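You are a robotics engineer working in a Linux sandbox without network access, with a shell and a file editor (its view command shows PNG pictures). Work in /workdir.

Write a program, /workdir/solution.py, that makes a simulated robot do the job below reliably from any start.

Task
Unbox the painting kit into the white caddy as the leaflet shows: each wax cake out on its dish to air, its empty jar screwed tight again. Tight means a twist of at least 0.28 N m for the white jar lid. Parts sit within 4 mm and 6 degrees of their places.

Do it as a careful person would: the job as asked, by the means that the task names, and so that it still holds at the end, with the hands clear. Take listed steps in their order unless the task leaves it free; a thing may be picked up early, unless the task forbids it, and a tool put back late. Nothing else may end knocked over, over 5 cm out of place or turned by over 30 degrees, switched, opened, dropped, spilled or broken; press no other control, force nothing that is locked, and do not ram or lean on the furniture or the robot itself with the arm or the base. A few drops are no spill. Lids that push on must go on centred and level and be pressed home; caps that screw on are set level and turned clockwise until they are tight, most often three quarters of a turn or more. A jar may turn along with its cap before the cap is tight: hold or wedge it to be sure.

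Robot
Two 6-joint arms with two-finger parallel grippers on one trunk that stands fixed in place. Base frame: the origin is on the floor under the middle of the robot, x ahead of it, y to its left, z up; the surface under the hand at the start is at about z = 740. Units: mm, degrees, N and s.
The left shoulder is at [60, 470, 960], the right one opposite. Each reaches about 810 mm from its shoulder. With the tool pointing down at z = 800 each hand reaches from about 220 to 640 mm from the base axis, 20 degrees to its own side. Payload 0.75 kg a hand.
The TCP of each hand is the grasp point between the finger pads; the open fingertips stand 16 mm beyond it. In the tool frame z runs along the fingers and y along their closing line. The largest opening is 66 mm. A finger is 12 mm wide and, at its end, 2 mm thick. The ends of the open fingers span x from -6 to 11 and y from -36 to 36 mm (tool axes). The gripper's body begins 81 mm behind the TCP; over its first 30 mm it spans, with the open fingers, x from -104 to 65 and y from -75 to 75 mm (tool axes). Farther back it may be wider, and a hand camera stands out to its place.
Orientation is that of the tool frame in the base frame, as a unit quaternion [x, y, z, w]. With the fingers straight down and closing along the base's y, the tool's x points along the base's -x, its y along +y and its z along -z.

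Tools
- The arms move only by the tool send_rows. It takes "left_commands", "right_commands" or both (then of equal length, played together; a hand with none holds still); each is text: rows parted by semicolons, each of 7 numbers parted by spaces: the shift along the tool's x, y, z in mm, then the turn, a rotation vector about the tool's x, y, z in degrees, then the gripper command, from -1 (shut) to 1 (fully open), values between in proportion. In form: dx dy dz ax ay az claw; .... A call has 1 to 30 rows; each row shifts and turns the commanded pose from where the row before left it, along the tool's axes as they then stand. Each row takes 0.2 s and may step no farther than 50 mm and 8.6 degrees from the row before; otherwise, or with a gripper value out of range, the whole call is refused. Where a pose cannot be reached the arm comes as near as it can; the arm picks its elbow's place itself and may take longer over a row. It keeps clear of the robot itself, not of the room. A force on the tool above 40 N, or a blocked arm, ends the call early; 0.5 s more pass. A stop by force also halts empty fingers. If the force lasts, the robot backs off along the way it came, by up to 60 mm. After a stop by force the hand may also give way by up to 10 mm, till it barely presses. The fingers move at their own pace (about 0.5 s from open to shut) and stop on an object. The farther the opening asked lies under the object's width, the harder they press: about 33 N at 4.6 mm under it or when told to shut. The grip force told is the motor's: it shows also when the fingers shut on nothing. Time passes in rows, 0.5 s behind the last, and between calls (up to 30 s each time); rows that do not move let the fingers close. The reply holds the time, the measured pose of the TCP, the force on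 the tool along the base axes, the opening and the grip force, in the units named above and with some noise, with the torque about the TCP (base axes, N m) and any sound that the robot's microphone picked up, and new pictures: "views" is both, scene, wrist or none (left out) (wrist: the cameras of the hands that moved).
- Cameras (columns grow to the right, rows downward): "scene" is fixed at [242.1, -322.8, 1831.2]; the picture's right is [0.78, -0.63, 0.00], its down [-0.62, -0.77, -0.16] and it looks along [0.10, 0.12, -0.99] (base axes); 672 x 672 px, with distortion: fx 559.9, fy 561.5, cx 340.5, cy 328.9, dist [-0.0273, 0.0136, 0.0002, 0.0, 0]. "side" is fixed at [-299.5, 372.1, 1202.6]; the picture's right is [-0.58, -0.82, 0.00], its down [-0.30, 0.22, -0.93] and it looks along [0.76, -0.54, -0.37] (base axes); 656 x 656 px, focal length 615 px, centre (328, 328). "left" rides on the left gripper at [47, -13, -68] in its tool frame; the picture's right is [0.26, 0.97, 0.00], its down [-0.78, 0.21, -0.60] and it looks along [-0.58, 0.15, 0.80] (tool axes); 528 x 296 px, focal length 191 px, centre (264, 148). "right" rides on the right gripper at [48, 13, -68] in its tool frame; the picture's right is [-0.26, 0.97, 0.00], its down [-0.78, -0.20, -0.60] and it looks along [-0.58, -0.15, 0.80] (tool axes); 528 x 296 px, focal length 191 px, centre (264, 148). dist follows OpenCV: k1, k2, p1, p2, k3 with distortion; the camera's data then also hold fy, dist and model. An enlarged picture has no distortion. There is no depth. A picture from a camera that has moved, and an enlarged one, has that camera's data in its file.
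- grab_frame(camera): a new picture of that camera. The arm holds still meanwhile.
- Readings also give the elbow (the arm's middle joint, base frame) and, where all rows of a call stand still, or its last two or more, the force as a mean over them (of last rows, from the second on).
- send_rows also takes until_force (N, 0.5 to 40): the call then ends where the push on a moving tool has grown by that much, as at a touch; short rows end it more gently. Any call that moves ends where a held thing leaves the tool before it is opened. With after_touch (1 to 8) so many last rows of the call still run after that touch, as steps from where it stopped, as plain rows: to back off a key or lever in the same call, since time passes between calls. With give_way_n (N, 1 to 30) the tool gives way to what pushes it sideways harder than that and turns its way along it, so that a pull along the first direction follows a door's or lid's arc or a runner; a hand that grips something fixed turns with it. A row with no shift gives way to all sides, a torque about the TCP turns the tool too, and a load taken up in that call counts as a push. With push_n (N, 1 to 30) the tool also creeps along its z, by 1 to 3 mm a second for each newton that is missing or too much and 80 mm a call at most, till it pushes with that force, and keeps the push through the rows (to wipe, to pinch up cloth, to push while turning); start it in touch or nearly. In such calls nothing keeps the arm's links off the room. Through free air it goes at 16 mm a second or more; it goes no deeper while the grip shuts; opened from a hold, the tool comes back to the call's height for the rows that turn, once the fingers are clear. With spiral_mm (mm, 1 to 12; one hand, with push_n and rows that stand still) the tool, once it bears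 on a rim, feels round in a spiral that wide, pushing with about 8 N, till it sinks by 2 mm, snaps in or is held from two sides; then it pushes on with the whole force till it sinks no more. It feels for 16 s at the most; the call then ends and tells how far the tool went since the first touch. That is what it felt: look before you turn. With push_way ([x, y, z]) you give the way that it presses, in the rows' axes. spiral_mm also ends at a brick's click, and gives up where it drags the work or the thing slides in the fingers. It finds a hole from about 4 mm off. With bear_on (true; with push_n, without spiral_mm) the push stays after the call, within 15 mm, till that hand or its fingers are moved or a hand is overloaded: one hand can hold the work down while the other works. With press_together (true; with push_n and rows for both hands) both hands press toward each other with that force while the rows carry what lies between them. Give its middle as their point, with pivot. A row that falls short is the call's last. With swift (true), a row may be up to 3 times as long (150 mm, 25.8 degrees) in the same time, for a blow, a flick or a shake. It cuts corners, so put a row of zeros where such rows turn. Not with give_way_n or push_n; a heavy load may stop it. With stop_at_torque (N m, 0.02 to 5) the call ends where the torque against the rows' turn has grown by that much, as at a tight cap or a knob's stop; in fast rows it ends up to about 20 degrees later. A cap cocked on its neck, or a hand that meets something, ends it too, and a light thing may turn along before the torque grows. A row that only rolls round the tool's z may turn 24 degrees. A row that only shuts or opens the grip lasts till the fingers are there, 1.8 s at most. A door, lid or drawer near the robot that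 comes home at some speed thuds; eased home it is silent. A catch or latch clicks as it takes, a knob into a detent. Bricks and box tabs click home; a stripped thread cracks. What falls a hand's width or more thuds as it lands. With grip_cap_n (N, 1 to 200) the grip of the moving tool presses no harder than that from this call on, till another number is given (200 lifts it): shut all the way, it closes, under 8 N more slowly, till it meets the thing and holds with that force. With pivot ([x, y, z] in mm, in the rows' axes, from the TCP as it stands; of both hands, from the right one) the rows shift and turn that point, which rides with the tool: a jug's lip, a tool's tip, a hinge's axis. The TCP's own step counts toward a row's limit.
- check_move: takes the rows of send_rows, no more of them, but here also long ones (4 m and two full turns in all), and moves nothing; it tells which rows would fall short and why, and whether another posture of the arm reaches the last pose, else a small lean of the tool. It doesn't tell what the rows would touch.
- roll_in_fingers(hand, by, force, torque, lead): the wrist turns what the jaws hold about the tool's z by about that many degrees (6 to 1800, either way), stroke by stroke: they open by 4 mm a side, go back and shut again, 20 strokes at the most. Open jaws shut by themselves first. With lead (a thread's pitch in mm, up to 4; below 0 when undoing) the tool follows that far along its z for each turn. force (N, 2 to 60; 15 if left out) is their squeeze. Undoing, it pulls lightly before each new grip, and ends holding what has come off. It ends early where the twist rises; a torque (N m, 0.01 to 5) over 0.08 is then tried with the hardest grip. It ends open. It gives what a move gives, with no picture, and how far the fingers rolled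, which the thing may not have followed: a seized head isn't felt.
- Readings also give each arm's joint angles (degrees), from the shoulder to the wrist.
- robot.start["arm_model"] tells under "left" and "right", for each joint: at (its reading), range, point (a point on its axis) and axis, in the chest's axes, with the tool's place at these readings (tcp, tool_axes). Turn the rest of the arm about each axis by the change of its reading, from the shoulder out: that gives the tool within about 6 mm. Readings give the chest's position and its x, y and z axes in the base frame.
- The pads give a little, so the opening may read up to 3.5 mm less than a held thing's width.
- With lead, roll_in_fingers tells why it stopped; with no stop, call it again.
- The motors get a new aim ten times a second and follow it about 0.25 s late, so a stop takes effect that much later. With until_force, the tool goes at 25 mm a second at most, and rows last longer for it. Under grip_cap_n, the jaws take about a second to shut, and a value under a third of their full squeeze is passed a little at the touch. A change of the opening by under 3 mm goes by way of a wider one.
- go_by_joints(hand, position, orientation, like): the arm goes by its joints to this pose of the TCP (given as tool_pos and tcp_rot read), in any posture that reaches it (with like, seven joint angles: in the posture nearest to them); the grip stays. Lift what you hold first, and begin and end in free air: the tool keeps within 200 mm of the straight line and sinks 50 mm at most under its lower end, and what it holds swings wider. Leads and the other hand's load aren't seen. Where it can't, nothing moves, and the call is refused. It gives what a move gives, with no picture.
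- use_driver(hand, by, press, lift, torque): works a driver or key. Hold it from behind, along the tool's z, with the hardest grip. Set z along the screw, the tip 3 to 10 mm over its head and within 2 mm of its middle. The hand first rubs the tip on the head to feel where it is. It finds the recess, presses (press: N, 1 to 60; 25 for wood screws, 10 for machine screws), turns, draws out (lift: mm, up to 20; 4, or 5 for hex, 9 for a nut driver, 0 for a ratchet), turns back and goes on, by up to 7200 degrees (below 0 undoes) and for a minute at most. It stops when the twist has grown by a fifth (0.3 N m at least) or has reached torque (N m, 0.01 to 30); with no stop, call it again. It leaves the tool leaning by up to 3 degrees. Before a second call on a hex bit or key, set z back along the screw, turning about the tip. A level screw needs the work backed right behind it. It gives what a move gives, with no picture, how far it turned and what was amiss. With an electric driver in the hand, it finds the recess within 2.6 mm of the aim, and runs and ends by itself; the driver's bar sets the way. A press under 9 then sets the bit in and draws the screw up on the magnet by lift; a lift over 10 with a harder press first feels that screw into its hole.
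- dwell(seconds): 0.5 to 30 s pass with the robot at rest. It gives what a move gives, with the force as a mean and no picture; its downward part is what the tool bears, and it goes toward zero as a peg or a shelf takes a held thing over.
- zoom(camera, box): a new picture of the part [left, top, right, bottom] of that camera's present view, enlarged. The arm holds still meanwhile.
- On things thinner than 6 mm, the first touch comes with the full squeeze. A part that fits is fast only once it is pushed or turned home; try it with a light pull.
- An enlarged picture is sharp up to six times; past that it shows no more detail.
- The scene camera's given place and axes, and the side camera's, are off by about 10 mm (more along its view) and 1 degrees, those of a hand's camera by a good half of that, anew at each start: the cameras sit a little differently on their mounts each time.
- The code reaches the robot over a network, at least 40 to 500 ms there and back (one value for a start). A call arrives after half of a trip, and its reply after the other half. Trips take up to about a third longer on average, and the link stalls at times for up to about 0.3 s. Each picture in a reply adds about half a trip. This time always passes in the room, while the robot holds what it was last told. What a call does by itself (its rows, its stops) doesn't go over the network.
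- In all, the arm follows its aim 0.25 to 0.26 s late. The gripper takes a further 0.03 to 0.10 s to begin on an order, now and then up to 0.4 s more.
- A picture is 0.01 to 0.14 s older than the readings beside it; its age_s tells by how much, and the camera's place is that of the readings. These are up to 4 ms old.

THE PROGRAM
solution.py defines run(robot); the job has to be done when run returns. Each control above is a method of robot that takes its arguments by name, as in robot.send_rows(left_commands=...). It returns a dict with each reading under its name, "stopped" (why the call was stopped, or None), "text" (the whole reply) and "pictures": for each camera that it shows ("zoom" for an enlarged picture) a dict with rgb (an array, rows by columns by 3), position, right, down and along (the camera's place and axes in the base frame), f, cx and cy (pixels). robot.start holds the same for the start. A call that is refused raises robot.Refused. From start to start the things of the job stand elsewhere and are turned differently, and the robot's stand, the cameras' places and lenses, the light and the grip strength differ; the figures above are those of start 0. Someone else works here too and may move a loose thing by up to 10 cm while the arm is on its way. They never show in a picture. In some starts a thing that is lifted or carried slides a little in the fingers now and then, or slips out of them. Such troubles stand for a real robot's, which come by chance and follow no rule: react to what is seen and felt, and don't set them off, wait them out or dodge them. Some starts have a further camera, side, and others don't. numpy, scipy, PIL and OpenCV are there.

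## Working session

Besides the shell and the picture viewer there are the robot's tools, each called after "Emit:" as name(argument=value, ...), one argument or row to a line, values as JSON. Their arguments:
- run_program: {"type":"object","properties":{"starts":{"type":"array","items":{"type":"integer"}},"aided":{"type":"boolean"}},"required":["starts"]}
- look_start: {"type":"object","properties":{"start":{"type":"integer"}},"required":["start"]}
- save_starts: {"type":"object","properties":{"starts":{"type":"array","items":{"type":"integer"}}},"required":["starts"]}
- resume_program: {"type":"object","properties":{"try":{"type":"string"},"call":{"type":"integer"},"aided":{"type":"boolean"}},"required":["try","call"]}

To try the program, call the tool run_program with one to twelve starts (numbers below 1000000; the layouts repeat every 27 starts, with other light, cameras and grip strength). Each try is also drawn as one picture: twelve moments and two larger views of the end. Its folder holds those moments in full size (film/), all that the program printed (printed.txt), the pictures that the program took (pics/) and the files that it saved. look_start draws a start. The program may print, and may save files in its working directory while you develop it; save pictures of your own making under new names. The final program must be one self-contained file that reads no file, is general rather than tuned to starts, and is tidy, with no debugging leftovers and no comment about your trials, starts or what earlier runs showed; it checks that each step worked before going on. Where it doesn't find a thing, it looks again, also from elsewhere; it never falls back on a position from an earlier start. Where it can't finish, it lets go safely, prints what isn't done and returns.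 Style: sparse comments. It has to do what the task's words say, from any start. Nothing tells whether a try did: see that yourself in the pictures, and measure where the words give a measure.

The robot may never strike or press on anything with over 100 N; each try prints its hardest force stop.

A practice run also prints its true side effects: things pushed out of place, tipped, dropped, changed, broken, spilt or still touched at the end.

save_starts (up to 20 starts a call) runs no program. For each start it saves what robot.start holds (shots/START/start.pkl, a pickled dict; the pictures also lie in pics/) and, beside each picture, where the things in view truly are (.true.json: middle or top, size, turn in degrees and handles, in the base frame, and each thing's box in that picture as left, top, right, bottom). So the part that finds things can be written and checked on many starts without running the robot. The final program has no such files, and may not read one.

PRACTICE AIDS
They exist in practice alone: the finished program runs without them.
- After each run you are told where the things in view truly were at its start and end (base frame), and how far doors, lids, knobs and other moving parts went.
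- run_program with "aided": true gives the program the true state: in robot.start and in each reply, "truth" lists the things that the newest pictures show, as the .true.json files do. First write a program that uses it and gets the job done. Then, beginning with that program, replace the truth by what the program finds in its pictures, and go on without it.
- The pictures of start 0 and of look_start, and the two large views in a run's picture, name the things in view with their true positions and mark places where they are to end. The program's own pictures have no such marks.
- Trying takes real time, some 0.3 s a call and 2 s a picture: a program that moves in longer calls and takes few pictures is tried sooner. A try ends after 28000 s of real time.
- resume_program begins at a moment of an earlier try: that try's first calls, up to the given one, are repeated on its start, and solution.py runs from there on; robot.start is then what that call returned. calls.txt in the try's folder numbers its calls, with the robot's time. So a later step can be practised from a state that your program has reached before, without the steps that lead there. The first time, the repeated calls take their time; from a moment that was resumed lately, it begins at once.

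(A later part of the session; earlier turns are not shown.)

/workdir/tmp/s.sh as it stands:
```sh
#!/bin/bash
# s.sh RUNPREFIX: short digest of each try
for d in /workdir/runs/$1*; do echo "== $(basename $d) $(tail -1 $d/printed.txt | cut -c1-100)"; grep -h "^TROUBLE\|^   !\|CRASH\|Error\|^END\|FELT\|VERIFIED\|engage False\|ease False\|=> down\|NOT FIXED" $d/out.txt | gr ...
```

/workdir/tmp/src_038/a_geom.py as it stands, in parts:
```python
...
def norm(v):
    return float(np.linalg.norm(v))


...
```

```bash
cd /workdir; tmp/s.sh 038 150 | head -60; grep -h "strain" runs/03[78]*/out.txt | cut -c1-230 | head -50
```

```text
== 038_start169 All parts are in the caddy, and both lids are tight.
  => down [1.47 0.15 0.05]
TROUBLE 258 Trouble the lilac tray has moved
TROUBLE 324 Replan the blue tube is not where it was thought to be
  => down [ 0.77  0.08 90.27]
VERIFIED 435 438 blue pen True
END 842.9 485 []
== 038_start170 All parts are in the caddy, and both lids are tight.
  ease False (7.7, 0.7, 1.232) (0.3 -0.2 16.0 F0) (-0.1 -0.4 9.8 F1) (0.7 -1.0 8.5 F2) (0.5 -0.1 8.3 F1) (-0.4 -0.8 7.4 F2) (-0.6 0.6 6.0 F1) (0.1 -1.
  => down [0.4  0.15 0.23]
END 683.5 423 []
== 038_start172 All parts are in the caddy, and both lids are tight.
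  => down [1.54 0.17 0.15]
END 707.0 427 []
== 038_start174 All parts are in the caddy, and both lids are tight.
  => down [1.13 0.12 0.05]
  => down [0.72 0.19 0.06]
  => down [2.44 0.02 0.23]
  => down [0.82 0.23 0.02]
VERIFIED 450 453 blue pen True
END 769.5 507 []
== 038_start177 All parts are in the caddy, and both lids are tight.
  => down [0.43 0.12 0.16]
TROUBLE 283 Replan the blue tube is not where it was thought to be
  => down [ 2.43  0.04 90.22]
END 811.1 459 []
== 038_start178 All parts are in the caddy, and both lids are tight.
  => down [2.51 0.16 0.23]
  => down [ 0.76  0.07 90.04]
END 663.5 437 []
== 038_start190 All parts are in the caddy, and both lids are tight.
  => down [0.3  0.21 0.27]
TROUBLE 283 Replan the blue tube is not where it was thought to be
TROUBLE 290 Replan the blue tube is not where it was thought to be
END 741.0 443 []
== 038_start198 All parts are in the caddy, and both lids are tight.
   ! 1 go_by_joints ['head pan, tilt: [-8.0, 47.4]']
   ! 2 go_by_joints ['head pan, tilt: [-8.0, 47.4]']
   ! 3 send_rows ['head pan, tilt: [-8.0, 47.4]']
   ! 12 send_rows ['head pan, tilt: [-8.0, 47.4]']
   ! 13 send_rows ['head pan, tilt: [-8.0, 47.4]']
   ! 15 send_rows ['head pan, tilt: [-8.0, 47.4]']
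   ! 18 send_rows ['head pan, tilt: [-8.0, 47.4]']
   ! 20 send_rows ['head pan, tilt: [-8.0, 47.4]']
   ! 22 send_rows ['head pan, tilt: [-8.0, 47.4]']
   ! 23 send_rows ['head pan, tilt: [-8.0, 47.4]']
   ! 25 send_rows ['head pan, tilt: [-8.0, 47.4]']
   ! 26 send_rows ['head pan, tilt: [-8.0, 47.4]']
   ! 27 send_rows ['head pan, tilt: [-8.0, 47.4]']
   ! 28 send_rows ['head pan, tilt: [-8.0, 47.4]']
   ! 30 send_rows ['head pan, tilt: [-8.0, 47.4]']
   ! 32 send_rows ['head pan, tilt: [-8.0, 47.4]']
   ! 33 send_rows ['head pan, tilt: [-8.0, 47.4]']
   ! 34 send_rows ['head pan, tilt: [-8.0, 47.4]']
   ! 35 send_rows ['head pan, tilt: [-8.0, 47.4]']
   ! 36 send_rows ['head pan, tilt: [-8.0, 47.4]']
   ! 37 send_rows ['head pan, tilt: [-8.0, 47.4]']
   ! 38 send_rows ['head pan, tilt: [-8.0, 47.4]']
   ! 40 send_rows ['head pan, tilt: [-8.0, 47.4]']
   ! 41 send_rows ['head pan, tilt: [-8.0, 47.4]']
  strain True w 36.4 [(-23.2, 0.01, 0.02), (-22.7, 0.27, 0.2), (-22.2, 0.4, 0.28), (-21.8, 0.42, 0.32), (-21.5, 0.52, 0.43)]
  strain True w 36.7 [(-60.6, -0.0, 0.08), (-60.4, 0.29, 0.24), (-59.8, 0.36, 0.33), (-59.6, 0.47, 0.35), (-59.5, 0.44, 0.37)]
  strain True w 37.0 [(11.6, -0.0, -0.02), (12.2, 0.14, 0.08), (13.3, 0.29, 0.2), (13.6, 0.41, 0.34), (14.1, 0.48, 0.41)]
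  strain True w 37.0 [(-59.3, 0.03, 0.07), (-59.2, 0.28, 0.21), (-58.7, 0.45, 0.37), (-58.6, 0.39, 0.38)]
  strain True w 36.5 [(5.7, -0.01, 0.01), (5.0, 0.1, 0.12), (4.3, 0.33, 0.25), (4.0, 0.37, 0.3), (3.3, 0.45, 0.36), (3.3, 0.42, 0.38)]
  strain True w 36.9 [(18.6, -0.01, 0.0), (18.1, 0.18, 0.12), (17.2, 0.34, 0.24), (16.9, 0.39, 0.3), (16.6, 0.45, 0.35), (16.6, 0.5, 0.35)]
  strain True w 36.4 [(15.1, 0.02, 0.04), (15.8, 0.19, 0.19), (16.5, 0.4, 0.27), (16.8, 0.46, 0.33), (16.8, 0.44, 0.33), (16.9, 0.48, 0.36)]
  strain True w 36.6 [(-6.5, 0.04, 0.04), (-6.0, 0.19, 0.11), (-5.1, 0.4, 0.28), (-4.8, 0.45, 0.28), (-4.2, 0.5, 0.41)]
  strain True w 36.5 [(21.3, 0.0, -0.06), (22.0, 0.2, 0.17), (22.8, 0.37, 0.31), (22.9, 0.33, 0.33), (23.3, 0.46, 0.39), (23.4, 0.44, 0.33)]
  strain True w 36.7 [(-22.8, 0.0, 0.02), (-22.6, 0.2, 0.21), (-22.3, 0.35, 0.26), (-22.1, 0.46, 0.4), (-22.1, 0.48, 0.35)]
  strain False w 36.8 [(-161.4, -0.02, 0.05), (-160.1, 0.08, 0.05), (-157.8, 0.07, 0.04), (-155.9, 0.06, 0.05), (-153.7, 0.06, 0.09), (-152.2, 0.1, 0.08), (-150.5, 0.17, 0.1), (-148.6, 0.21, 0.13), (-146.8, 0.18, 0.17)]
  strain True w 36.8 [(-143.8, 0.0, -0.01), (-143.2, 0.2, 0.12), (-141.9, 0.27, 0.25), (-141.2, 0.29, 0.25), (-140.3, 0.34, 0.27), (-139.6, 0.35, 0.27), (-139.0, 0.35, 0.28), (-138.5, 0.39, 0.26), (-137.5, 0.34, 0.32), (-137.3, 0.
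  strain True w 36.8 [(2.9, 0.02, -0.02), (2.1, 0.21, 0.16), (1.7, 0.3, 0.23), (0.9, 0.44, 0.33), (0.5, 0.48, 0.41)]
  strain True w 36.4 [(8.5, 0.0, -0.06), (9.2, 0.21, 0.12), (9.8, 0.39, 0.27), (10.2, 0.43, 0.36), (10.3, 0.43, 0.31), (10.6, 0.47, 0.36)]
  strain True w 36.7 [(-58.1, 0.0, 0.04), (-57.8, 0.18, 0.18), (-57.5, 0.43, 0.37), (-57.5, 0.4, 0.39)]
  strain True w 37.1 [(10.3, -0.02, -0.03), (9.9, 0.17, 0.05), (8.9, 0.3, 0.24), (8.4, 0.45, 0.34), (8.4, 0.46, 0.3), (7.9, 0.44, 0.4)]
  strain True w 36.9 [(-15.7, 0.02, 0.05), (-15.4, 0.22, 0.13), (-14.5, 0.4, 0.3), (-13.8, 0.43, 0.31), (-13.4, 0.44, 0.35), (-13.3, 0.41, 0.39)]
  strain True w 36.6 [(15.6, 0.01, -0.0), (16.4, 0.23, 0.17), (17.2, 0.31, 0.22), (17.7, 0.34, 0.34), (18.3, 0.38, 0.34), (19.1, 0.43, 0.35), (20.2, 0.37, 0.3), (21.0, 0.34, 0.33), (21.5, 0.36, 0.32), (22.1, 0.39, 0.32), (22.6, 0.
  strain False w 36.6 [(-54.6, 0.06, 0.03), (-54.5, 0.32, 0.17), (-53.9, 0.4, 0.29), (-53.4, 0.39, 0.3), (-52.8, 0.43, 0.22), (-52.1, 0.4, 0.2), (-51.2, 0.38, 0.28), (-50.7, 0.33, 0.27), (-49.9, 0.34, 0.31), (-49.0, 0.32, 0.31), (
  strain True w 36.3 [(-34.4, 0.0, 0.07), (-34.1, 0.26, 0.19), (-33.8, 0.42, 0.36), (-33.7, 0.43, 0.37)]
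  strain True w 36.7 [(14.8, -0.07, -0.04), (15.5, 0.18, 0.08), (16.2, 0.34, 0.2), (16.7, 0.42, 0.32), (17.1, 0.46, 0.38)]
  strain True w 36.4 [(-21.0, -0.01, -0.01), (-20.7, 0.21, 0.13), (-20.1, 0.42, 0.3), (-19.8, 0.45, 0.32), (-19.5, 0.58, 0.45)]
  strain True w 36.7 [(9.2, -0.01, 0.0), (8.7, 0.17, 0.11), (7.6, 0.35, 0.32), (7.4, 0.41, 0.27), (6.9, 0.49, 0.36), (6.8, 0.47, 0.33)]
  strain True w 37.1 [(-24.1, 0.02, 0.03), (-23.8, 0.2, 0.15), (-22.8, 0.38, 0.29), (-22.5, 0.43, 0.35), (-22.4, 0.5, 0.33)]
  strain True w 36.8 [(-48.3, 0.01, -0.03), (-48.2, 0.25, 0.13), (-47.6, 0.4, 0.51), (-47.6, 0.46, 0.53)]
  strain True w 37.0 [(-52.5, -0.02, 0.06), (-52.1, 0.25, 0.23), (-52.0, 0.48, 0.36), (-52.0, 0.47, 0.34)]
  strain True w 36.9 [(16.3, -0.01, -0.03), (17.0, 0.23, 0.12), (17.7, 0.38, 0.28), (18.1, 0.42, 0.31), (18.3, 0.47, 0.37)]
  strain True w 36.7 [(-69.1, 0.01, 0.04), (-69.0, 0.26, 0.16), (-68.7, 0.42, 0.36), (-68.5, 0.52, 0.39)]
  strain True w 36.9 [(14.7, 0.05, 0.03), (15.3, 0.18, 0.09), (16.2, 0.38, 0.28), (16.5, 0.42, 0.29), (16.9, 0.51, 0.38)]
  strain True w 36.9 [(-28.2, -0.03, -0.0), (-27.9, 0.23, 0.12), (-27.4, 0.44, 0.28), (-27.2, 0.48, 0.36), (-27.2, 0.51, 0.36)]
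  strain True w 37.0 [(5.3, 0.09, 0.07), (6.1, 0.25, 0.21), (6.6, 0.33, 0.27), (6.9, 0.43, 0.33), (7.3, 0.44, 0.33), (7.6, 0.52, 0.42)]
  strain True w 36.8 [(-21.5, 0.02, -0.01), (-21.2, 0.16, 0.15), (-20.9, 0.42, 0.3), (-20.4, 0.5, 0.39)]
  strain True w 36.5 [(-21.7, 0.05, 0.04), (-21.3, 0.23, 0.15), (-20.7, 0.32, 0.3), (-20.4, 0.45, 0.3), (-19.9, 0.55, 0.41)]
  strain True w 36.9 [(-51.8, 0.0, 0.01), (-51.5, 0.22, 0.16), (-51.0, 0.41, 0.38), (-50.9, 0.41, 0.32), (-50.8, 0.49, 0.44)]
```

```bash
cd /workdir; grep -l "head pan" runs/*/out.txt | head; python3 - <<'EOF'
import pickle
for d in ('038_start198','038_start190'):
    L=pickle.load(open(f'runs/{d}/log.pkl','rb'))
    print(L[0]['r']['text'][-600:]); 
    e=[e for e in L if e['c']=='grab_frame'][0]; p=e['r']['pictures']['scene']; print({k:(v if k!='rgb' else v.shape) for k,v in p.items()})
EOF
tmp/s.sh 038_start198 | grep -v "head pan"; ls runs/038_start198/pics | head -5
```

```text
runs/038_start198/out.txt

left_ft_torque: [0.08, 0.11, -0.01]
left_gripper_width: 66.0
left_grip_force: 0.1
left_joint angles: [60.1, 12.7, 0.0, 71.5, 0.0, 96.7, 59.9]
left_elbow: [122.1, 361.9, 1240.0]
right_tool_pos: [305.3, -176.5, 1083.6]
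right_tcp_rot: [-0.001, 1.0, -0.004, -0.004]
right_ft_force: [0.6, 1.8, 0.9]
right_ft_torque: [-0.1, 0.0, 0.0]
right_gripper_width: 66.0
right_grip_force: 0.1
right_joint angles: [50.1, 5.2, 0.0, 79.0, 0.1, 96.6, 49.9]
right_elbow: [116.2, -404.2, 1252.9]
chest position: [0.1, 0.0, 960.0]
chest axes: [[1.0, 0.0, 0.0], [0.0, 1.0, 0.0], [0.0, 0.0, 1.0]]
head pan, tilt: [-8.0, 47.4]
{'position': array([-118.4,  -12.5, 1494.5]), 'right': array([-0.1389, -0.9903,  0.    ]), 'down': array([-0.7294,  0.1023, -0.6764]), 'along': array([ 0.6698, -0.0939, -0.7366]), 'f': 330.0, 'cx': 340.5, 'cy': 328.9, 'fy': 330.9, 'dist': array([-0.0273,  0.0136,  0.0002,  0.    ,  0.    ]), 'model': 'radial', 'age_s': 0.03, 'rgb': (672, 672, 3)}
t_force: [0.2, 0.8, -0.4]
left_ft_torque: [0.0, 0.02, -0.05]
left_gripper_width: 65.9
left_grip_force: 0.0
left_joint angles: [52.7, 20.4, 0.0, 65.3, 0.0, 95.4, 52.5]
left_elbow: [157.2, 342.8, 1221.0]
right_tool_pos: [311.9, -165.5, 1050.5]
right_tcp_rot: [-0.002, 1.0, -0.006, -0.004]
right_ft_force: [0.2, -0.6, -0.6]
right_ft_torque: [0.07, 0.01, -0.02]
right_gripper_width: 65.9
right_grip_force: 0.1
right_joint angles: [50.4, 7.5, 0.0, 82.3, 0.0, 91.0, 50.2]
right_elbow: [123.1, -394.1, 1250.0]
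chest position: [0.1, 0.0, 960.2]
chest axes: [[1.0, 0.0, 0.0], [0.0, 1.0, 0.0], [0.0, 0.0, 1.0]]
{'position': array([  87.5,  787.3, 1925.7]), 'right': array([-0.9295, -0.3688,  0.    ]), 'down': array([-0.2885,  0.727 , -0.6231]), 'along': array([ 0.2298, -0.5791, -0.7822]), 'f': 800.2, 'cx': 340.5, 'cy': 328.9, 'fy': 802.5, 'dist': array([-0.0273,  0.0136,  0.0002,  0.    ,  0.    ]), 'model': 'radial', 'age_s': 0.029, 'rgb': (672, 672, 3)}
== 038_start198 All parts are in the caddy, and both lids are tight.
  => down [1.18 0.08 0.02]
  => down [0.18 0.13 0.21]
END 870.1 462 []
000_left.json
000_left.png
000_right.json
000_right.png
000_scene.json
```

```bash
cd /workdir; cat > tmp/cams.py <<'EOF'
import glob,json,sys,numpy as np
R={}
for f in glob.glob('runs/*/pics/000_scene.json')+glob.glob('shots/*/pics/000_scene.json'):
    s=int(f.split('/')[1].split('start')[-1]); j=json.load(open(f)); R[s]=j
print(len(R))
rows=[]
for s,j in R.items():
    p=np.array(j['position']); a=np.array(j['along']); rows.append((round(float(np.degrees(np.arccos(-a[2])))),s,p.round().astype(int).tolist(),round(j['f']),round(j['f']/np.linalg.norm(p-(470,-80,750)),2)))
lo=int(sys.argv[1]) if len(sys.argv)>1 else 0
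rows=[r for r in sorted(rows) if r[1]>=lo]
print(np.histogram([r[0] for r in rows],bins=range(0,70,10)))
for r in rows[-14:]: print(r)
print(sorted(rows,key=lambda r:r[4])[:5])
EOF
python3 tmp/cams.py
```

```text
109
(array([16, 68, 23,  1,  1,  0]), array([ 0, 10, 20, 30, 40, 50, 60]))
(21, 1, [-153, 71, 2142], 838, np.float64(0.55))
(21, 2, [149, 211, 1712], 549, np.float64(0.52))
(21, 6, [105, -355, 2114], 803, np.float64(0.56))
(21, 14, [-105, -188, 2068], 796, np.float64(0.55))
(21, 30, [189, -393, 1747], 660, np.float64(0.61))
(21, 40, [174, -379, 1706], 560, np.float64(0.54))
(22, 4, [734, 34, 1741], 606, np.float64(0.59))
(22, 32, [91, 334, 2110], 839, np.float64(0.57))
(22, 60, [70, -384, 2096], 803, np.float64(0.56))
(22, 93, [424, 374, 2030], 882, np.float64(0.65))
(23, 126, [83, 298, 2031], 882, np.float64(0.63))
(24, 12, [706, -310, 1716], 562, np.float64(0.55))
(39, 190, [88, 787, 1926], 800, np.float64(0.53))
(43, 198, [-118, -12, 1494], 330, np.float64(0.35))
[(43, 198, [-118, -12, 1494], 330, np.float64(0.35)), (15, 34, [158, -129, 1892], 512, np.float64(0.43)), (9, 0, [242, -323, 1831], 560, np.float64(0.49)), (15, 7, [608, 263, 2220], 741, np.float64(0.49)), (12, 23, [651, 61, 2207], 742, np.float64(0.5))]
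```

View /workdir/runs/038_start198/pics/000_scene.png

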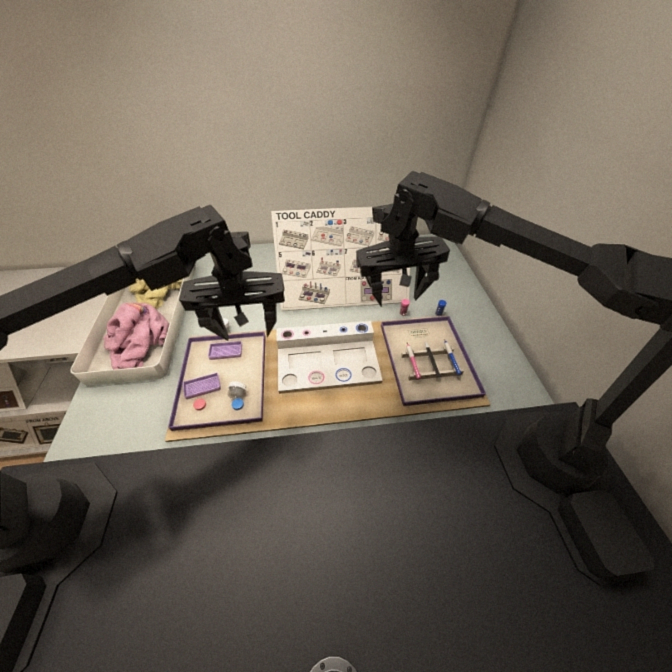

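```bash
cd /workdir && wc -l src/*.py && cat build.sh && cat src/z_main.py && cat tmp/cams.py
```

```text
   173 src/a_geom.py
   196 src/b_edges.py
   169 src/c_model.py
   106 src/d_kin.py
   358 src/e_arm.py
    95 src/f_overhead.py
   241 src/g_things.py
   161 src/h_detect.py
   277 src/i_plan.py
   213 src/j_survey.py
   358 src/k_handling.py
   298 src/l_jars.py
   113 src/m_job.py
    12 src/z_main.py
  2770 total
#!/bin/bash
# build.sh [extra files]: solution.py = src/[a-y]_*.py + extras (default src/z_main.py)
cd /workdir; cat src/[a-y]_*.py ${@:-src/z_main.py} > solution.py


def run(robot):
    job = Job(robot)
    try:
        job.run()
    except (Trouble, Defeat, robot.Refused) as trouble:
        print("Giving up:", trouble)
    finally:
        job.let_go()
    left = [thing.name for thing in job.stock.things if not thing.placed]
    print("Not done: " + ", ".join(left) if left else "All parts are in the caddy, and both lids are tight.")
import glob,json,sys,numpy as np
R={}
for f in glob.glob('runs/*/pics/000_scene.json')+glob.glob('shots/*/pics/000_scene.json'):
    s=int(f.split('/')[1].split('start')[-1]); j=json.load(open(f)); R[s]=j
print(len(R))
rows=[]
for s,j in R.items():
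    p=np.array(j['position']); a=np.array(j['along']); rows.append((round(float(np.degrees(np.arccos(-a[2])))),s,p.round().astype(int).tolist(),round(j['f']),round(j['f']/np.linalg.norm(p-(470,-80,750)),2)))
lo=int(sys.argv[1]) if len(sys.argv)>1 else 0
rows=[r for r in sorted(rows) if r[1]>=lo]
print(np.histogram([r[0] for r in rows],bins=range(0,70,10)))
for r in rows[-14:]: print(r)
print(sorted(rows,key=lambda r:r[4])[:5])
```

```bash
cd /workdir && cat src/m_job.py
```

```text
# ---------------------------------------------------------------- the job

class Job:
    def __init__(self, robot):
        self.rig = Rig(robot)
        self.stock = Inventory(self.rig)
        self.hands, self.sought = Handler(self.rig, self.stock), set()

    def begin(self):
        arms = self.rig.arms.values()
        for arm in arms:
            arm.anchor()
        if not any(self.rig.follow({arm: joint_line(arm, parked(arm)) for arm in arms}) for _ in range(2)):
            raise Trouble("the arms could not clear the view")
        if not any(self.stock.overhead.locate() for _ in range(3)):
            raise Trouble("the caddy is not to be seen")
        self.stock.survey()
        self.rig.from_base = self.stock.overhead.base_frame()

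    def survey(self):
        self.hands.park()
        for thing in self.stock.survey():
            with self.hands.regardless():
                self.hands.verify(thing)

    def attempt(self, step, *arguments):
        """Runs a step; if it fails, frees the hands and looks at everything afresh."""
        try:
            step(*arguments)
            return True
        except Replan as trouble:
            self.hands.report(trouble)
            return True
        except (Trouble, self.rig.robot.Refused) as trouble:
            self.hands.report(trouble)
            self.hands.back_off()
            self.survey()
            return False

    def advance(self, thing):
        move = self.stock.planner.next_transfer(thing)
        if move is None:
            self.hands.inspect(thing)
            move = self.stock.planner.next_transfer(thing)
        if move is not None:
            self.hands.transfer(move)
        elif isinstance(thing, Cake):
            self.hands.nudge(thing)
        else:
            raise Trouble("there is no way to take the %s to its place" % thing.name)

    def set_aside(self, thing):
        move = self.stock.planner.aside(thing, thing.pose.p) or self.stock.planner.next_transfer(thing)
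        if move is None:
            raise Trouble("there is no way to lift the %s" % thing.name)
        self.hands.transfer(move)

    def uncover(self, cake):
        """Looks for a cake under the trays that lean and in the jars."""
        trays, jars = ([t for t in self.stock.things if isinstance(t, kind)] for kind in (Tray, Jar))
        for cover in trays + jars:
            if cake.pose is None and cover in trays and cover.pose is not None and not cover.placed:
                self.attempt(self.hands.inspect, cover)
            for _ in range(3):
                suspect = not cover.level if cover in trays else not cover.tight
                if cake.pose is None and cover.pose is not None and suspect and self.attempt(self.set_aside, cover):
                    self.survey()

    def find(self, thing):
        """Looks for a missing part from above, then where it would not show from there, then all over from close by."""
        self.sought.add(thing)
        self.survey()
        if isinstance(thing, Cake):
            self.uncover(thing)
        elif thing.pose is None and thing.long:
            thing.pose, thing.level = thing.goals(self.rig.site)[0], True
            self.attempt(self.hands.verify, thing)
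        if thing.pose is None:
            self.attempt(self.hands.sweep, thing)

    def put_away(self, thing):
        failures = 0
        for _ in range(12):
            for other in self.stock.things:
                if other.pose is None and other not in self.sought and other is not thing and not isinstance(other, Cake):
                    self.find(other)
            if thing.pose is None:
                self.find(thing)
            if thing.placed or thing.pose is None or failures > 3:
                return
            failures += not self.attempt(self.advance, thing)

    def run(self):
        """Goes by the leaflet's order and checks each of its steps from above; a second pass takes up what is left."""
        self.begin()
        things = self.stock.things
        for _ in range(2):
            rounds = dict.fromkeys(things, 2)
            while any(rounds[t] and not t.placed for t in things):
                thing = next(t for t in things if rounds[t] and not t.placed)
                rounds[thing] -= 1
                self.put_away(thing)
                if not any(rounds[t] and not t.placed for t in things if type(t) is type(thing)):
                    self.survey()

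    def let_go(self):
        for step in (self.hands.back_off, self.hands.park):
            try:
                step()
            except (Trouble, self.rig.robot.Refused) as trouble:
                print("Could not clear the hand:", trouble)
```

Emit:
save_starts(
  starts=[1000,1001,1002,1003,1004,1005,1006,1007,1008,1009,1010,1011,1012,1013,1014,1015,1016,1017,1018,1019],
)

```text
shots/1000: start.pkl, pics/000_scene.true.json, pics/000_right.true.json, pics/000_left.true.json, pics/000_side.true.json
shots/1001: start.pkl, pics/000_scene.true.json, pics/000_right.true.json, pics/000_left.true.json, pics/000_side.true.json
shots/1002: start.pkl, pics/000_scene.true.json, pics/000_right.true.json, pics/000_left.true.json, pics/000_side.true.json
shots/1003: start.pkl, pics/000_scene.true.json, pics/000_right.true.json, pics/000_left.true.json, pics/000_side.true.json
shots/1004: start.pkl, pics/000_scene.true.json, pics/000_right.true.json, pics/000_left.true.json, pics/000_side.true.json
shots/1005: start.pkl, pics/000_scene.true.json, pics/000_right.true.json, pics/000_left.true.json, pics/000_side.true.json
shots/1006: start.pkl, pics/000_scene.true.json, pics/000_right.true.json, pics/000_left.true.json, pics/000_side.true.json
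shots/1007: start.pkl, pics/000_scene.true.json, pics/000_right.true.json, pics/000_left.true.json, pics/000_side.true.json
shots/1008: start.pkl, pics/000_scene.true.json, pics/000_right.true.json, pics/000_left.true.json, pics/000_side.true.json
shots/1009: start.pkl, pics/000_scene.true.json, pics/000_right.true.json, pics/000_left.true.json, pics/000_side.true.json
shots/1010: start.pkl, pics/000_scene.true.json, pics/000_right.true.json, pics/000_left.true.json, pics/000_side.true.json
shots/1011: start.pkl, pics/000_scene.true.json, pics/000_right.true.json, pics/000_left.true.json, pics/000_side.true.json
shots/1012: start.pkl, pics/000_scene.true.json, pics/000_right.true.json, pics/000_left.true.json, pics/000_side.true.json
shots/1013: start.pkl, pics/000_scene.true.json, pics/000_right.true.json, pics/000_left.true.json, pics/000_side.true.json
shots/1014: start.pkl, pics/000_scene.true.json, pics/000_right.true.json, pics/000_left.true.json, pics/000_side.true.json
shots/1015: start.pkl, pics/000_scene.true.json, pics/000_right.true.json, pics/000_left.true.json, pics/000_side.true.json
shots/1016: start.pkl, pics/000_scene.true.json, pics/000_right.true.json, pics/000_left.true.json, pics/000_side.true.json
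shots/1017: start.pkl, pics/000_scene.true.json, pics/000_right.true.json, pics/000_left.true.json, pics/000_side.true.json
shots/1018: start.pkl, pics/000_scene.true.json, pics/000_right.true.json, pics/000_left.true.json, pics/000_side.true.json
shots/1019: start.pkl, pics/000_scene.true.json, pics/000_right.true.json, pics/000_left.true.json, pics/000_side.true.json
```

```bash
cd /workdir && python3 tmp/cams.py 1000
```

```text
129
(array([ 0, 12,  7,  0,  1,  0]), array([ 0, 10, 20, 30, 40, 50, 60]))
(15, 1002, [12, -108, 2123], 882, np.float64(0.61))
(15, 1006, [191, 153, 1880], 627, np.float64(0.53))
(15, 1010, [520, 173, 1860], 583, np.float64(0.51))
(15, 1013, [113, -247, 1761], 580, np.float64(0.54))
(17, 1014, [490, -372, 2096], 842, np.float64(0.61))
(19, 1015, [742, -193, 2147], 882, np.float64(0.62))
(20, 1008, [187, 180, 1799], 574, np.float64(0.51))
(20, 1016, [86, -386, 2035], 882, np.float64(0.64))
(20, 1018, [78, -419, 2062], 851, np.float64(0.6))
(21, 1011, [97, -291, 2059], 858, np.float64(0.62))
(22, 1007, [1, 275, 2104], 870, np.float64(0.59))
(23, 1009, [-151, 166, 2128], 831, np.float64(0.54))
(23, 1019, [-23, -131, 1739], 646, np.float64(0.58))
(44, 1000, [-245, 1034, 2138], 882, np.float64(0.46))
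[(44, 1000, [-245, 1034, 2138], 882, np.float64(0.46)), (15, 1010, [520, 173, 1860], 583, np.float64(0.51)), (20, 1008, [187, 180, 1799], 574, np.float64(0.51)), (11, 1003, [254, -78, 1795], 567, np.float64(0.53)), (15, 1006, [191, 153, 1880], 627, np.float64(0.53))]
```

```bash
cd /workdir && cat src/a_geom.py src/b_edges.py
```

```text
import contextlib
import functools
import itertools

import cv2
import numpy as np
from scipy import ndimage
from scipy.optimize import lsq_linear
from scipy.spatial.transform import Rotation

X, Y, Z = np.eye(3)
NEVER = 1e6
DOWN = np.diag([-1.0, 1.0, -1.0])
SIDE = {"left": 1.0, "right": -1.0}


class Trouble(Exception):
    """A step did not work out."""


def vec(*a):
    return np.array(a, float)


def norm(v):
    return float(np.linalg.norm(v))


def unit(v):
    v = np.asarray(v, float)
    return v / (np.linalg.norm(v, axis=-1, keepdims=True) + 1e-12)


def rot(v):
    """Rotation matrix of a rotation vector in degrees."""
    return cv2.Rodrigues(np.radians(np.asarray(v, float)))[0]


def rotvec(R):
    return np.degrees(Rotation.from_matrix(R).as_rotvec())


def angle(a, b):
    return float(np.degrees(np.arccos(np.clip(unit(a) @ unit(b), -1, 1))))


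def swing(a, b):
    """The least rotation that takes direction a to direction b."""
    axis = np.cross(unit(a), unit(b))
    return rot(unit(axis if norm(axis) > 1e-9 else across(a)[0]) * angle(a, b))


def across(a):
    u = unit(np.cross(a, X if abs(unit(a)[0]) < 0.8 else Y))
    return u, np.cross(unit(a), u)


def wrap(deg, period=360.0):
    return (deg + period / 2) % period - period / 2


def heading(v):
    return float(np.degrees(np.arctan2(v[1], v[0])))


def flat(deg):
    return vec(np.cos(np.radians(deg)), np.sin(np.radians(deg)), 0)


class Pose:
    def __init__(self, p=(0, 0, 0), R=None):
        self.p = np.array(p, float)
        self.R = np.eye(3) if R is None else np.array(R, float)

    def __mul__(self, other):
        return Pose(self.p + self.R @ other.p, self.R @ other.R)

    def __call__(self, points):
        return np.asarray(points, float) @ self.R.T + self.p

    def inv(self):
        return Pose(-self.R.T @ self.p, self.R.T)

    def shifted(self, d):
        return Pose(self.p + d, self.R)

    def nudged(self, x):
        """Shifted by x[:3] and turned in place by x[3:], both along the outer frame's axes."""
        return Pose(self.p + x[:3], rot(x[3:6]) @ self.R)

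    def minus(self, other):
        return np.r_[self.p - other.p, rotvec(self.R @ other.R.T)]

    def toward(self, other, t):
        return self.nudged(other.minus(self) * t)


def planar(x, y, turn):
    return Pose((x, y, 0), rot(Z * turn))


class Solids:
    """Boxes and cylinders, by centre, axes and half sizes; a cylinder lies along its own z."""

    def __init__(self, centre=(), axes=(), half=(), is_round=()):
        self.centre, self.half = np.reshape(centre, (-1, 3)), np.reshape(half, (-1, 3))
        self.axes, self.is_round = np.reshape(axes, (-1, 3, 3)), np.array(is_round, bool)

    def __add__(self, other):
        return Solids(*(np.concatenate([getattr(s, k) for s in (self, other)]) for k in ("centre", "axes", "half", "is_round")))

    def __getitem__(self, k):
        return Solids(self.centre[k], self.axes[k], self.half[k], self.is_round[k])

    def moved(self, pose):
        return Solids(pose(self.centre), pose.R @ self.axes, self.half, self.is_round)

    def local(self, points):
        return (np.asarray(points, float)[None] - self.centre[:, None]) @ self.axes

    def distances(self, points):
        """Signed distance from each solid to each point."""
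        d = np.abs(self.local(points))
        d[self.is_round, :, 0] = np.hypot(d[self.is_round, :, 0], d[self.is_round, :, 1])
        d[self.is_round, :, 1] = -1e3
        d -= self.half[:, None]
        return np.sqrt((np.maximum(d, 0) ** 2).sum(2)) + np.minimum(d.max(2), 0)

    def distance(self, points):
        return self.distances(points).min(0, initial=1e3)

    def near(self, point, reach):
        return self[self.distances([point])[:, 0] < reach]

    def top(self, points, grow=0.0):
        """The height of the highest upright solid under or over each point."""
        d = np.abs(self.local(points)[..., :2]) - self.half[:, None, :2]
        return np.where((d < grow).all(2), (self.centre[:, 2] + self.half[:, 2])[:, None], 0).max(0)

    def skin(self, gap):
        """Points on the surfaces, about so far apart."""
        parts = []
        for centre, axes, half, is_round in zip(self.centre, self.axes, self.half, self.is_round):
            grid = np.stack(np.meshgrid(*[np.linspace(-1, 1, int(2 * h / gap) + 2) for h in half]), -1).reshape(-1, 3)
            grid = grid[np.abs(grid).max(1) > 0.999]
            if is_round:
                grid[:, :2] = unit(grid[:, :2]) * np.abs(grid[:, :2]).max(1, keepdims=True)
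            parts.append(grid * half @ axes.T + centre)
        return np.vstack(parts)

    def hides(self, points, eye, slack=0.7):
        p = self.local(points)
        d = self.local([eye]) - p
        d[np.abs(d) < 1e-9] = 1e-9
        half = np.maximum(self.half * np.where(self.is_round[:, None], (0.85, 0.85, 1), 1) - slack, 0.1)[:, None]
        a, b = (-half - p) / d, (half - p) / d
        enter, leave = np.minimum(a, b).max(2), np.maximum(a, b).min(2)
        return ((leave > np.maximum(enter, 0)) & (enter < 1)).any(0)


def box(x, y, z):
    spans = np.array([x, y, z], float)
    return Solids(spans.mean(1), np.eye(3), np.abs(spans[:, 1] - spans[:, 0]) / 2, [False])


def cylinder(radius, low, high):
    return Solids(Z * (low + high) / 2, np.eye(3), (radius, radius, (high - low) / 2), [True])


def open_box(hx, hy, wall, low, floor, high):
    x, y = (-hx, hx), (-hy, hy)
    walls = [box((s * hx, s * (hx - wall)), y, (low, high)) + box(x, (s * hy, s * (hy - wall)), (low, high)) for s in (1, -1)]
    return sum(walls, box(x, y, (low, floor)))


# ---------------------------------------------------------------- pictures and edge fitting

WHITE = vec(225, 225, 220)
WOOD = vec(190, 155, 100)
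CREAM = vec(215, 200, 175)
PURPLE = vec(85, 58, 110)
LILAC = vec(175, 135, 195)
BLACK = vec(35, 35, 35)
SHADE = vec(140, 140, 135)
GREEN = vec(175, 190, 185)
RING = {"pink": vec(240, 140, 185), "blue": vec(65, 105, 205)}
PLASTIC = {"pink": vec(235, 115, 165), "blue": vec(35, 85, 200)}
WAX = {"pink": vec(240, 110, 115), "blue": vec(70, 140, 215)}
HUE = "hue"
FINE, ROUGH, CREASE = 1, 2, 3


class View:
    """A picture without distortion; pose takes camera axes (right, down, along) to the base frame."""

    def __init__(self, pic, gain=1.0):
        rgb = np.ascontiguousarray(pic["rgb"])
        self.f, self.c = float(pic["f"]), vec(pic["cx"] - 0.5, pic["cy"] - 0.5)
        if pic.get("dist") is not None:
            K = np.array([[self.f, 0, self.c[0]], [0, pic.get("fy", self.f), self.c[1]], [0, 0, 1]])
            square = K.copy()
            square[1, 1] = self.f
            rgb = cv2.undistort(rgb, K, np.asarray(pic["dist"], float), None, square)
        self.img = rgb * np.float32(gain)
        self.size = vec(rgb.shape[1], rgb.shape[0])
        u, _, vt = np.linalg.svd(np.stack([pic["right"], pic["down"], pic["along"]], 1))
        self.told = Pose(pic["position"], u @ vt)
        self.pose = self.told
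        self.hidden = np.zeros(rgb.shape[:2], np.float32)
        self.chroma, self.shade, self.caddy = None, 0.0, Pose()

    def tint(self, thing, uv=None):
        """How much the picture looks like a part in colour, everywhere or at some points."""
        self.chroma = self.chroma or chroma(self.img)
        return thing.tint(*(c if uv is None else self.sample(uv, c) for c in self.chroma), self.shade).astype(np.float32)

    def project(self, points, pose=None):
        pose = pose or self.pose
        d = (np.asarray(points, float) - pose.p) @ pose.R
        return d[..., :2] / np.maximum(d[..., 2:], 1e-3) * self.f + self.c

    def inside(self, uv, margin=3):
        return ((uv > margin) & (uv < self.size - 1 - margin)).all(-1)

    def open_at(self, uv):
        return self.inside(uv, 4) & (self.sample(uv, self.hidden) < 0.5)

    def sample(self, uv, img=None):
        uv = np.clip(np.asarray(uv), -1e4, 1e4).astype(np.float32)
        img = self.img if img is None else img
        grid = np.resize(uv, (uv.size // 2048 + 1, min(uv.size // 2 + 1, 1024), 2))
        out = cv2.remap(img, grid, None, cv2.INTER_LINEAR, borderMode=cv2.BORDER_REPLICATE)
        return out.reshape(-1, *img.shape[2:])[:uv.size // 2].reshape(uv.shape[:-1] + img.shape[2:])

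    def scale(self, point):
        """Pixels per millimetre at a point."""
        return self.f / max((np.asarray(point) - self.pose.p) @ self.pose.R[:, 2], 1.0)


class Edges:
    """Points on edges, with tangent t, outward direction n and the step in log colour along n."""

    def __init__(self, p, t, n, step, tag=0):
        self.p = np.asarray(p, float).reshape(-1, 3)
        self.t, self.n, self.step = (np.broadcast_to(a, self.p.shape).astype(float) for a in (t, n, step))
        self.tag = np.broadcast_to(tag, len(self.p)).copy()

    def __len__(self):
        return len(self.p)

    def __getitem__(self, k):
        return Edges(self.p[k], self.t[k], self.n[k], self.step[k], self.tag[k])

    def __add__(self, other):
        return join([self, other])

    def moved(self, pose):
        return Edges(pose(self.p), self.t @ pose.R.T, self.n @ pose.R.T, self.step, self.tag)


def join(parts):
    return Edges(*(np.concatenate([getattr(e, k) for e in parts]) for k in ("p", "t", "n", "step", "tag")))


def contrast(inner, outer):
    """Colour step across an edge. With no outer colour any step will do; with HUE, light and shade don't count."""
    if outer is HUE:
        step = contrast(inner, vec(195, 188, 172))
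        return step - step.mean()
    return np.zeros(3) if outer is None else np.log((outer + 10) / (inner + 10))


def circle(centre, radius, inner, outer, count=32, tag=0, axis=Z):
    u, v = across(axis)
    a = np.arange(count)[:, None] * 2 * np.pi / count
    n = np.cos(a) * u + np.sin(a) * v
    return Edges(np.asarray(centre) + radius * n, np.cross(unit(axis), n), n, contrast(inner, outer), tag)


def segment(a, b, out, inner, outer, count, tag=0):
    a, b = np.asarray(a, float), np.asarray(b, float)
    s = (np.arange(count)[:, None] + 1.0) / (count + 1)
    return Edges(a + s * (b - a), unit(b - a), out, contrast(inner, outer), tag)


def rectangle(centre, hx, hy, inner, outer, gap=5.0, tag=0, trim=0.0):
    parts = []
    for out, along, reach, half in ((X, Y, hx, hy), (-X, Y, hx, hy), (Y, X, hy, hx), (-Y, X, hy, hx)):
        mid, half = np.asarray(centre) + out * reach, half - trim
        parts.append(segment(mid - along * half, mid + along * half, out, inner, outer, max(3, int(2 * half / gap)), tag))
    return join(parts)


def image_normals(view, e, pose=None):
    uv = view.project(e.p, pose)
    t = unit(view.project(e.p + 0.2 * e.t, pose) - uv)
    n = np.stack([t[:, 1], -t[:, 0]], 1)
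    n *= np.where(((view.project(e.p + 0.2 * e.n, pose) - uv) * n).sum(1) < 0, -1, 1)[:, None]
    return uv, t, n


def match_edges(view, e, reach, pose=None):
    """For each model edge point, the best edge across it: image point, normal, weight, and whether it is in view."""
    uv, t, n = image_normals(view, e, pose)
    s = np.arange(-np.ceil(reach) - 3, np.ceil(reach) + 3.01, 0.5)
    line = uv[:, None] + s[None, :, None] * n[:, None]
    profile = sum(view.sample(line + k * t[:, None]) for k in (-1, 0, 1)) / 3
    level = np.log(profile + 10)
    step = level[:, 6:] - level[:, :-6]
    want = unit(e.step)[:, None]
    along = (step * want).sum(2)
    rest = step - along[..., None] * want
    size = np.linalg.norm(e.step, axis=1)[:, None]
    by_hue = (np.abs(e.step.sum(1, keepdims=True)) < 1e-6) & (size > 0)
    stray = np.linalg.norm(rest - np.where(by_hue, 1.0, 0.6)[..., None] * rest.mean(2, keepdims=True), axis=2)
    rise = profile[:, 5:-1] - profile[:, 1:-5]
    sharp = by_hue * (rise * want).sum(2) + np.where(by_hue, 0.4 * np.maximum(want[..., 0] - 0.2, 0), 1.0) * np.linalg.norm(rise, axis=2)
    free = np.linalg.norm(step, axis=2)
    score = np.where(size > 0, np.minimum(along, 1.3 * size) - np.where(by_hue, 0.25, 0.7) * stray, np.minimum(free, 0.5))
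    peak = np.zeros_like(sharp, bool)
    peak[:, 1:-1] = (sharp[:, 1:-1] >= sharp[:, :-2]) & (sharp[:, 1:-1] > sharp[:, 2:])
    s = s[3:-3]
    peak &= np.abs(s) <= reach + 0.5
    peak &= view.sample(line[:, 3:-3], view.hidden) < 0.5
    rated = np.where(peak, score * (1 - 0.5 * (s / (reach + 1)) ** 2), -1)
    k, rows = np.clip(rated.argmax(1), 1, len(s) - 2), np.arange(len(e))
    a, b, c = sharp[rows, k - 1], sharp[rows, k], sharp[rows, k + 1]
    offset = s[k] + 0.5 * np.clip(0.5 * (a - c) / np.minimum(a - 2 * b + c, -1e-6), -1, 1)
    seen = view.open_at(uv)
    weight = np.clip(score[rows, k] / np.maximum(0.4 * size[:, 0], 0.12), 0, 1) * (rated[rows, k] > 0.05) * seen
    return uv + offset[:, None] * n, n, weight, seen


class Fit:
    """Result of fit_edges: parameters, their covariance, and the share of the edges in view that were found."""

    def __init__(self, x, cov, found, seen, tags):
        self.x, self.cov, self.found, self.seen, self.tags = x, cov, found, seen, tags
        self.count = int(found.sum())
        self.share = self.count / max(seen.sum(), 1)


def fit_edges(scene, x, spread, reaches=(6, 4, 2.5, 2), prior=None, noise=1.2):
    """Adjusts x till the edges lie on those of the pictures; scene(x) lists (view, edges, camera pose, in sight)."""
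    x = np.array(x, float)
    centre = x.copy() if prior is None else np.asarray(prior, float)
    spread = np.asarray(spread, float)
    pull = np.diag(spread ** -2.0) if spread.ndim == 1 else np.linalg.inv(spread)

    def points(x):
        return np.concatenate([v.project(e.p, pose) for v, e, pose, _ in scene(x)])

    for reach in reaches:
        now = scene(x)
        found = [match_edges(v, e, reach, pose) for v, e, pose, _ in now]
        target, n, weight, seen = (np.concatenate(a) for a in zip(*found))
        sight = np.concatenate([np.broadcast_to(s, len(e)) for _, e, _, s in now])
        tags = np.concatenate([e.tag for _, e, _, _ in now])
        slack = np.where(tags == ROUGH, 1.8, 1.0)
        weight, seen, uv = weight * sight, seen & sight, points(x)
        J = np.stack([((points(x + 0.02 * d) - uv) * n).sum(1) / 0.02 for d in np.eye(len(x))], 1)
        gap = ((target - uv) * n).sum(1)
        dx = np.zeros(len(x))
        for width in np.geomspace(reach, max(0.2 * reach, 0.6), 6):
            w = weight / (1 + ((gap - J @ dx) / (width * slack)) ** 2) ** 2 / (noise * slack) ** 2
            info = J.T @ (J * w[:, None]) + pull
            dx = np.linalg.solve(info, J.T @ (w * gap) + pull @ (centre - x))
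        x = x + dx
    return Fit(x, np.linalg.inv(info), (weight > 0.3) & (np.abs(gap - J @ dx) < 1.2 * slack), seen, tags)
```

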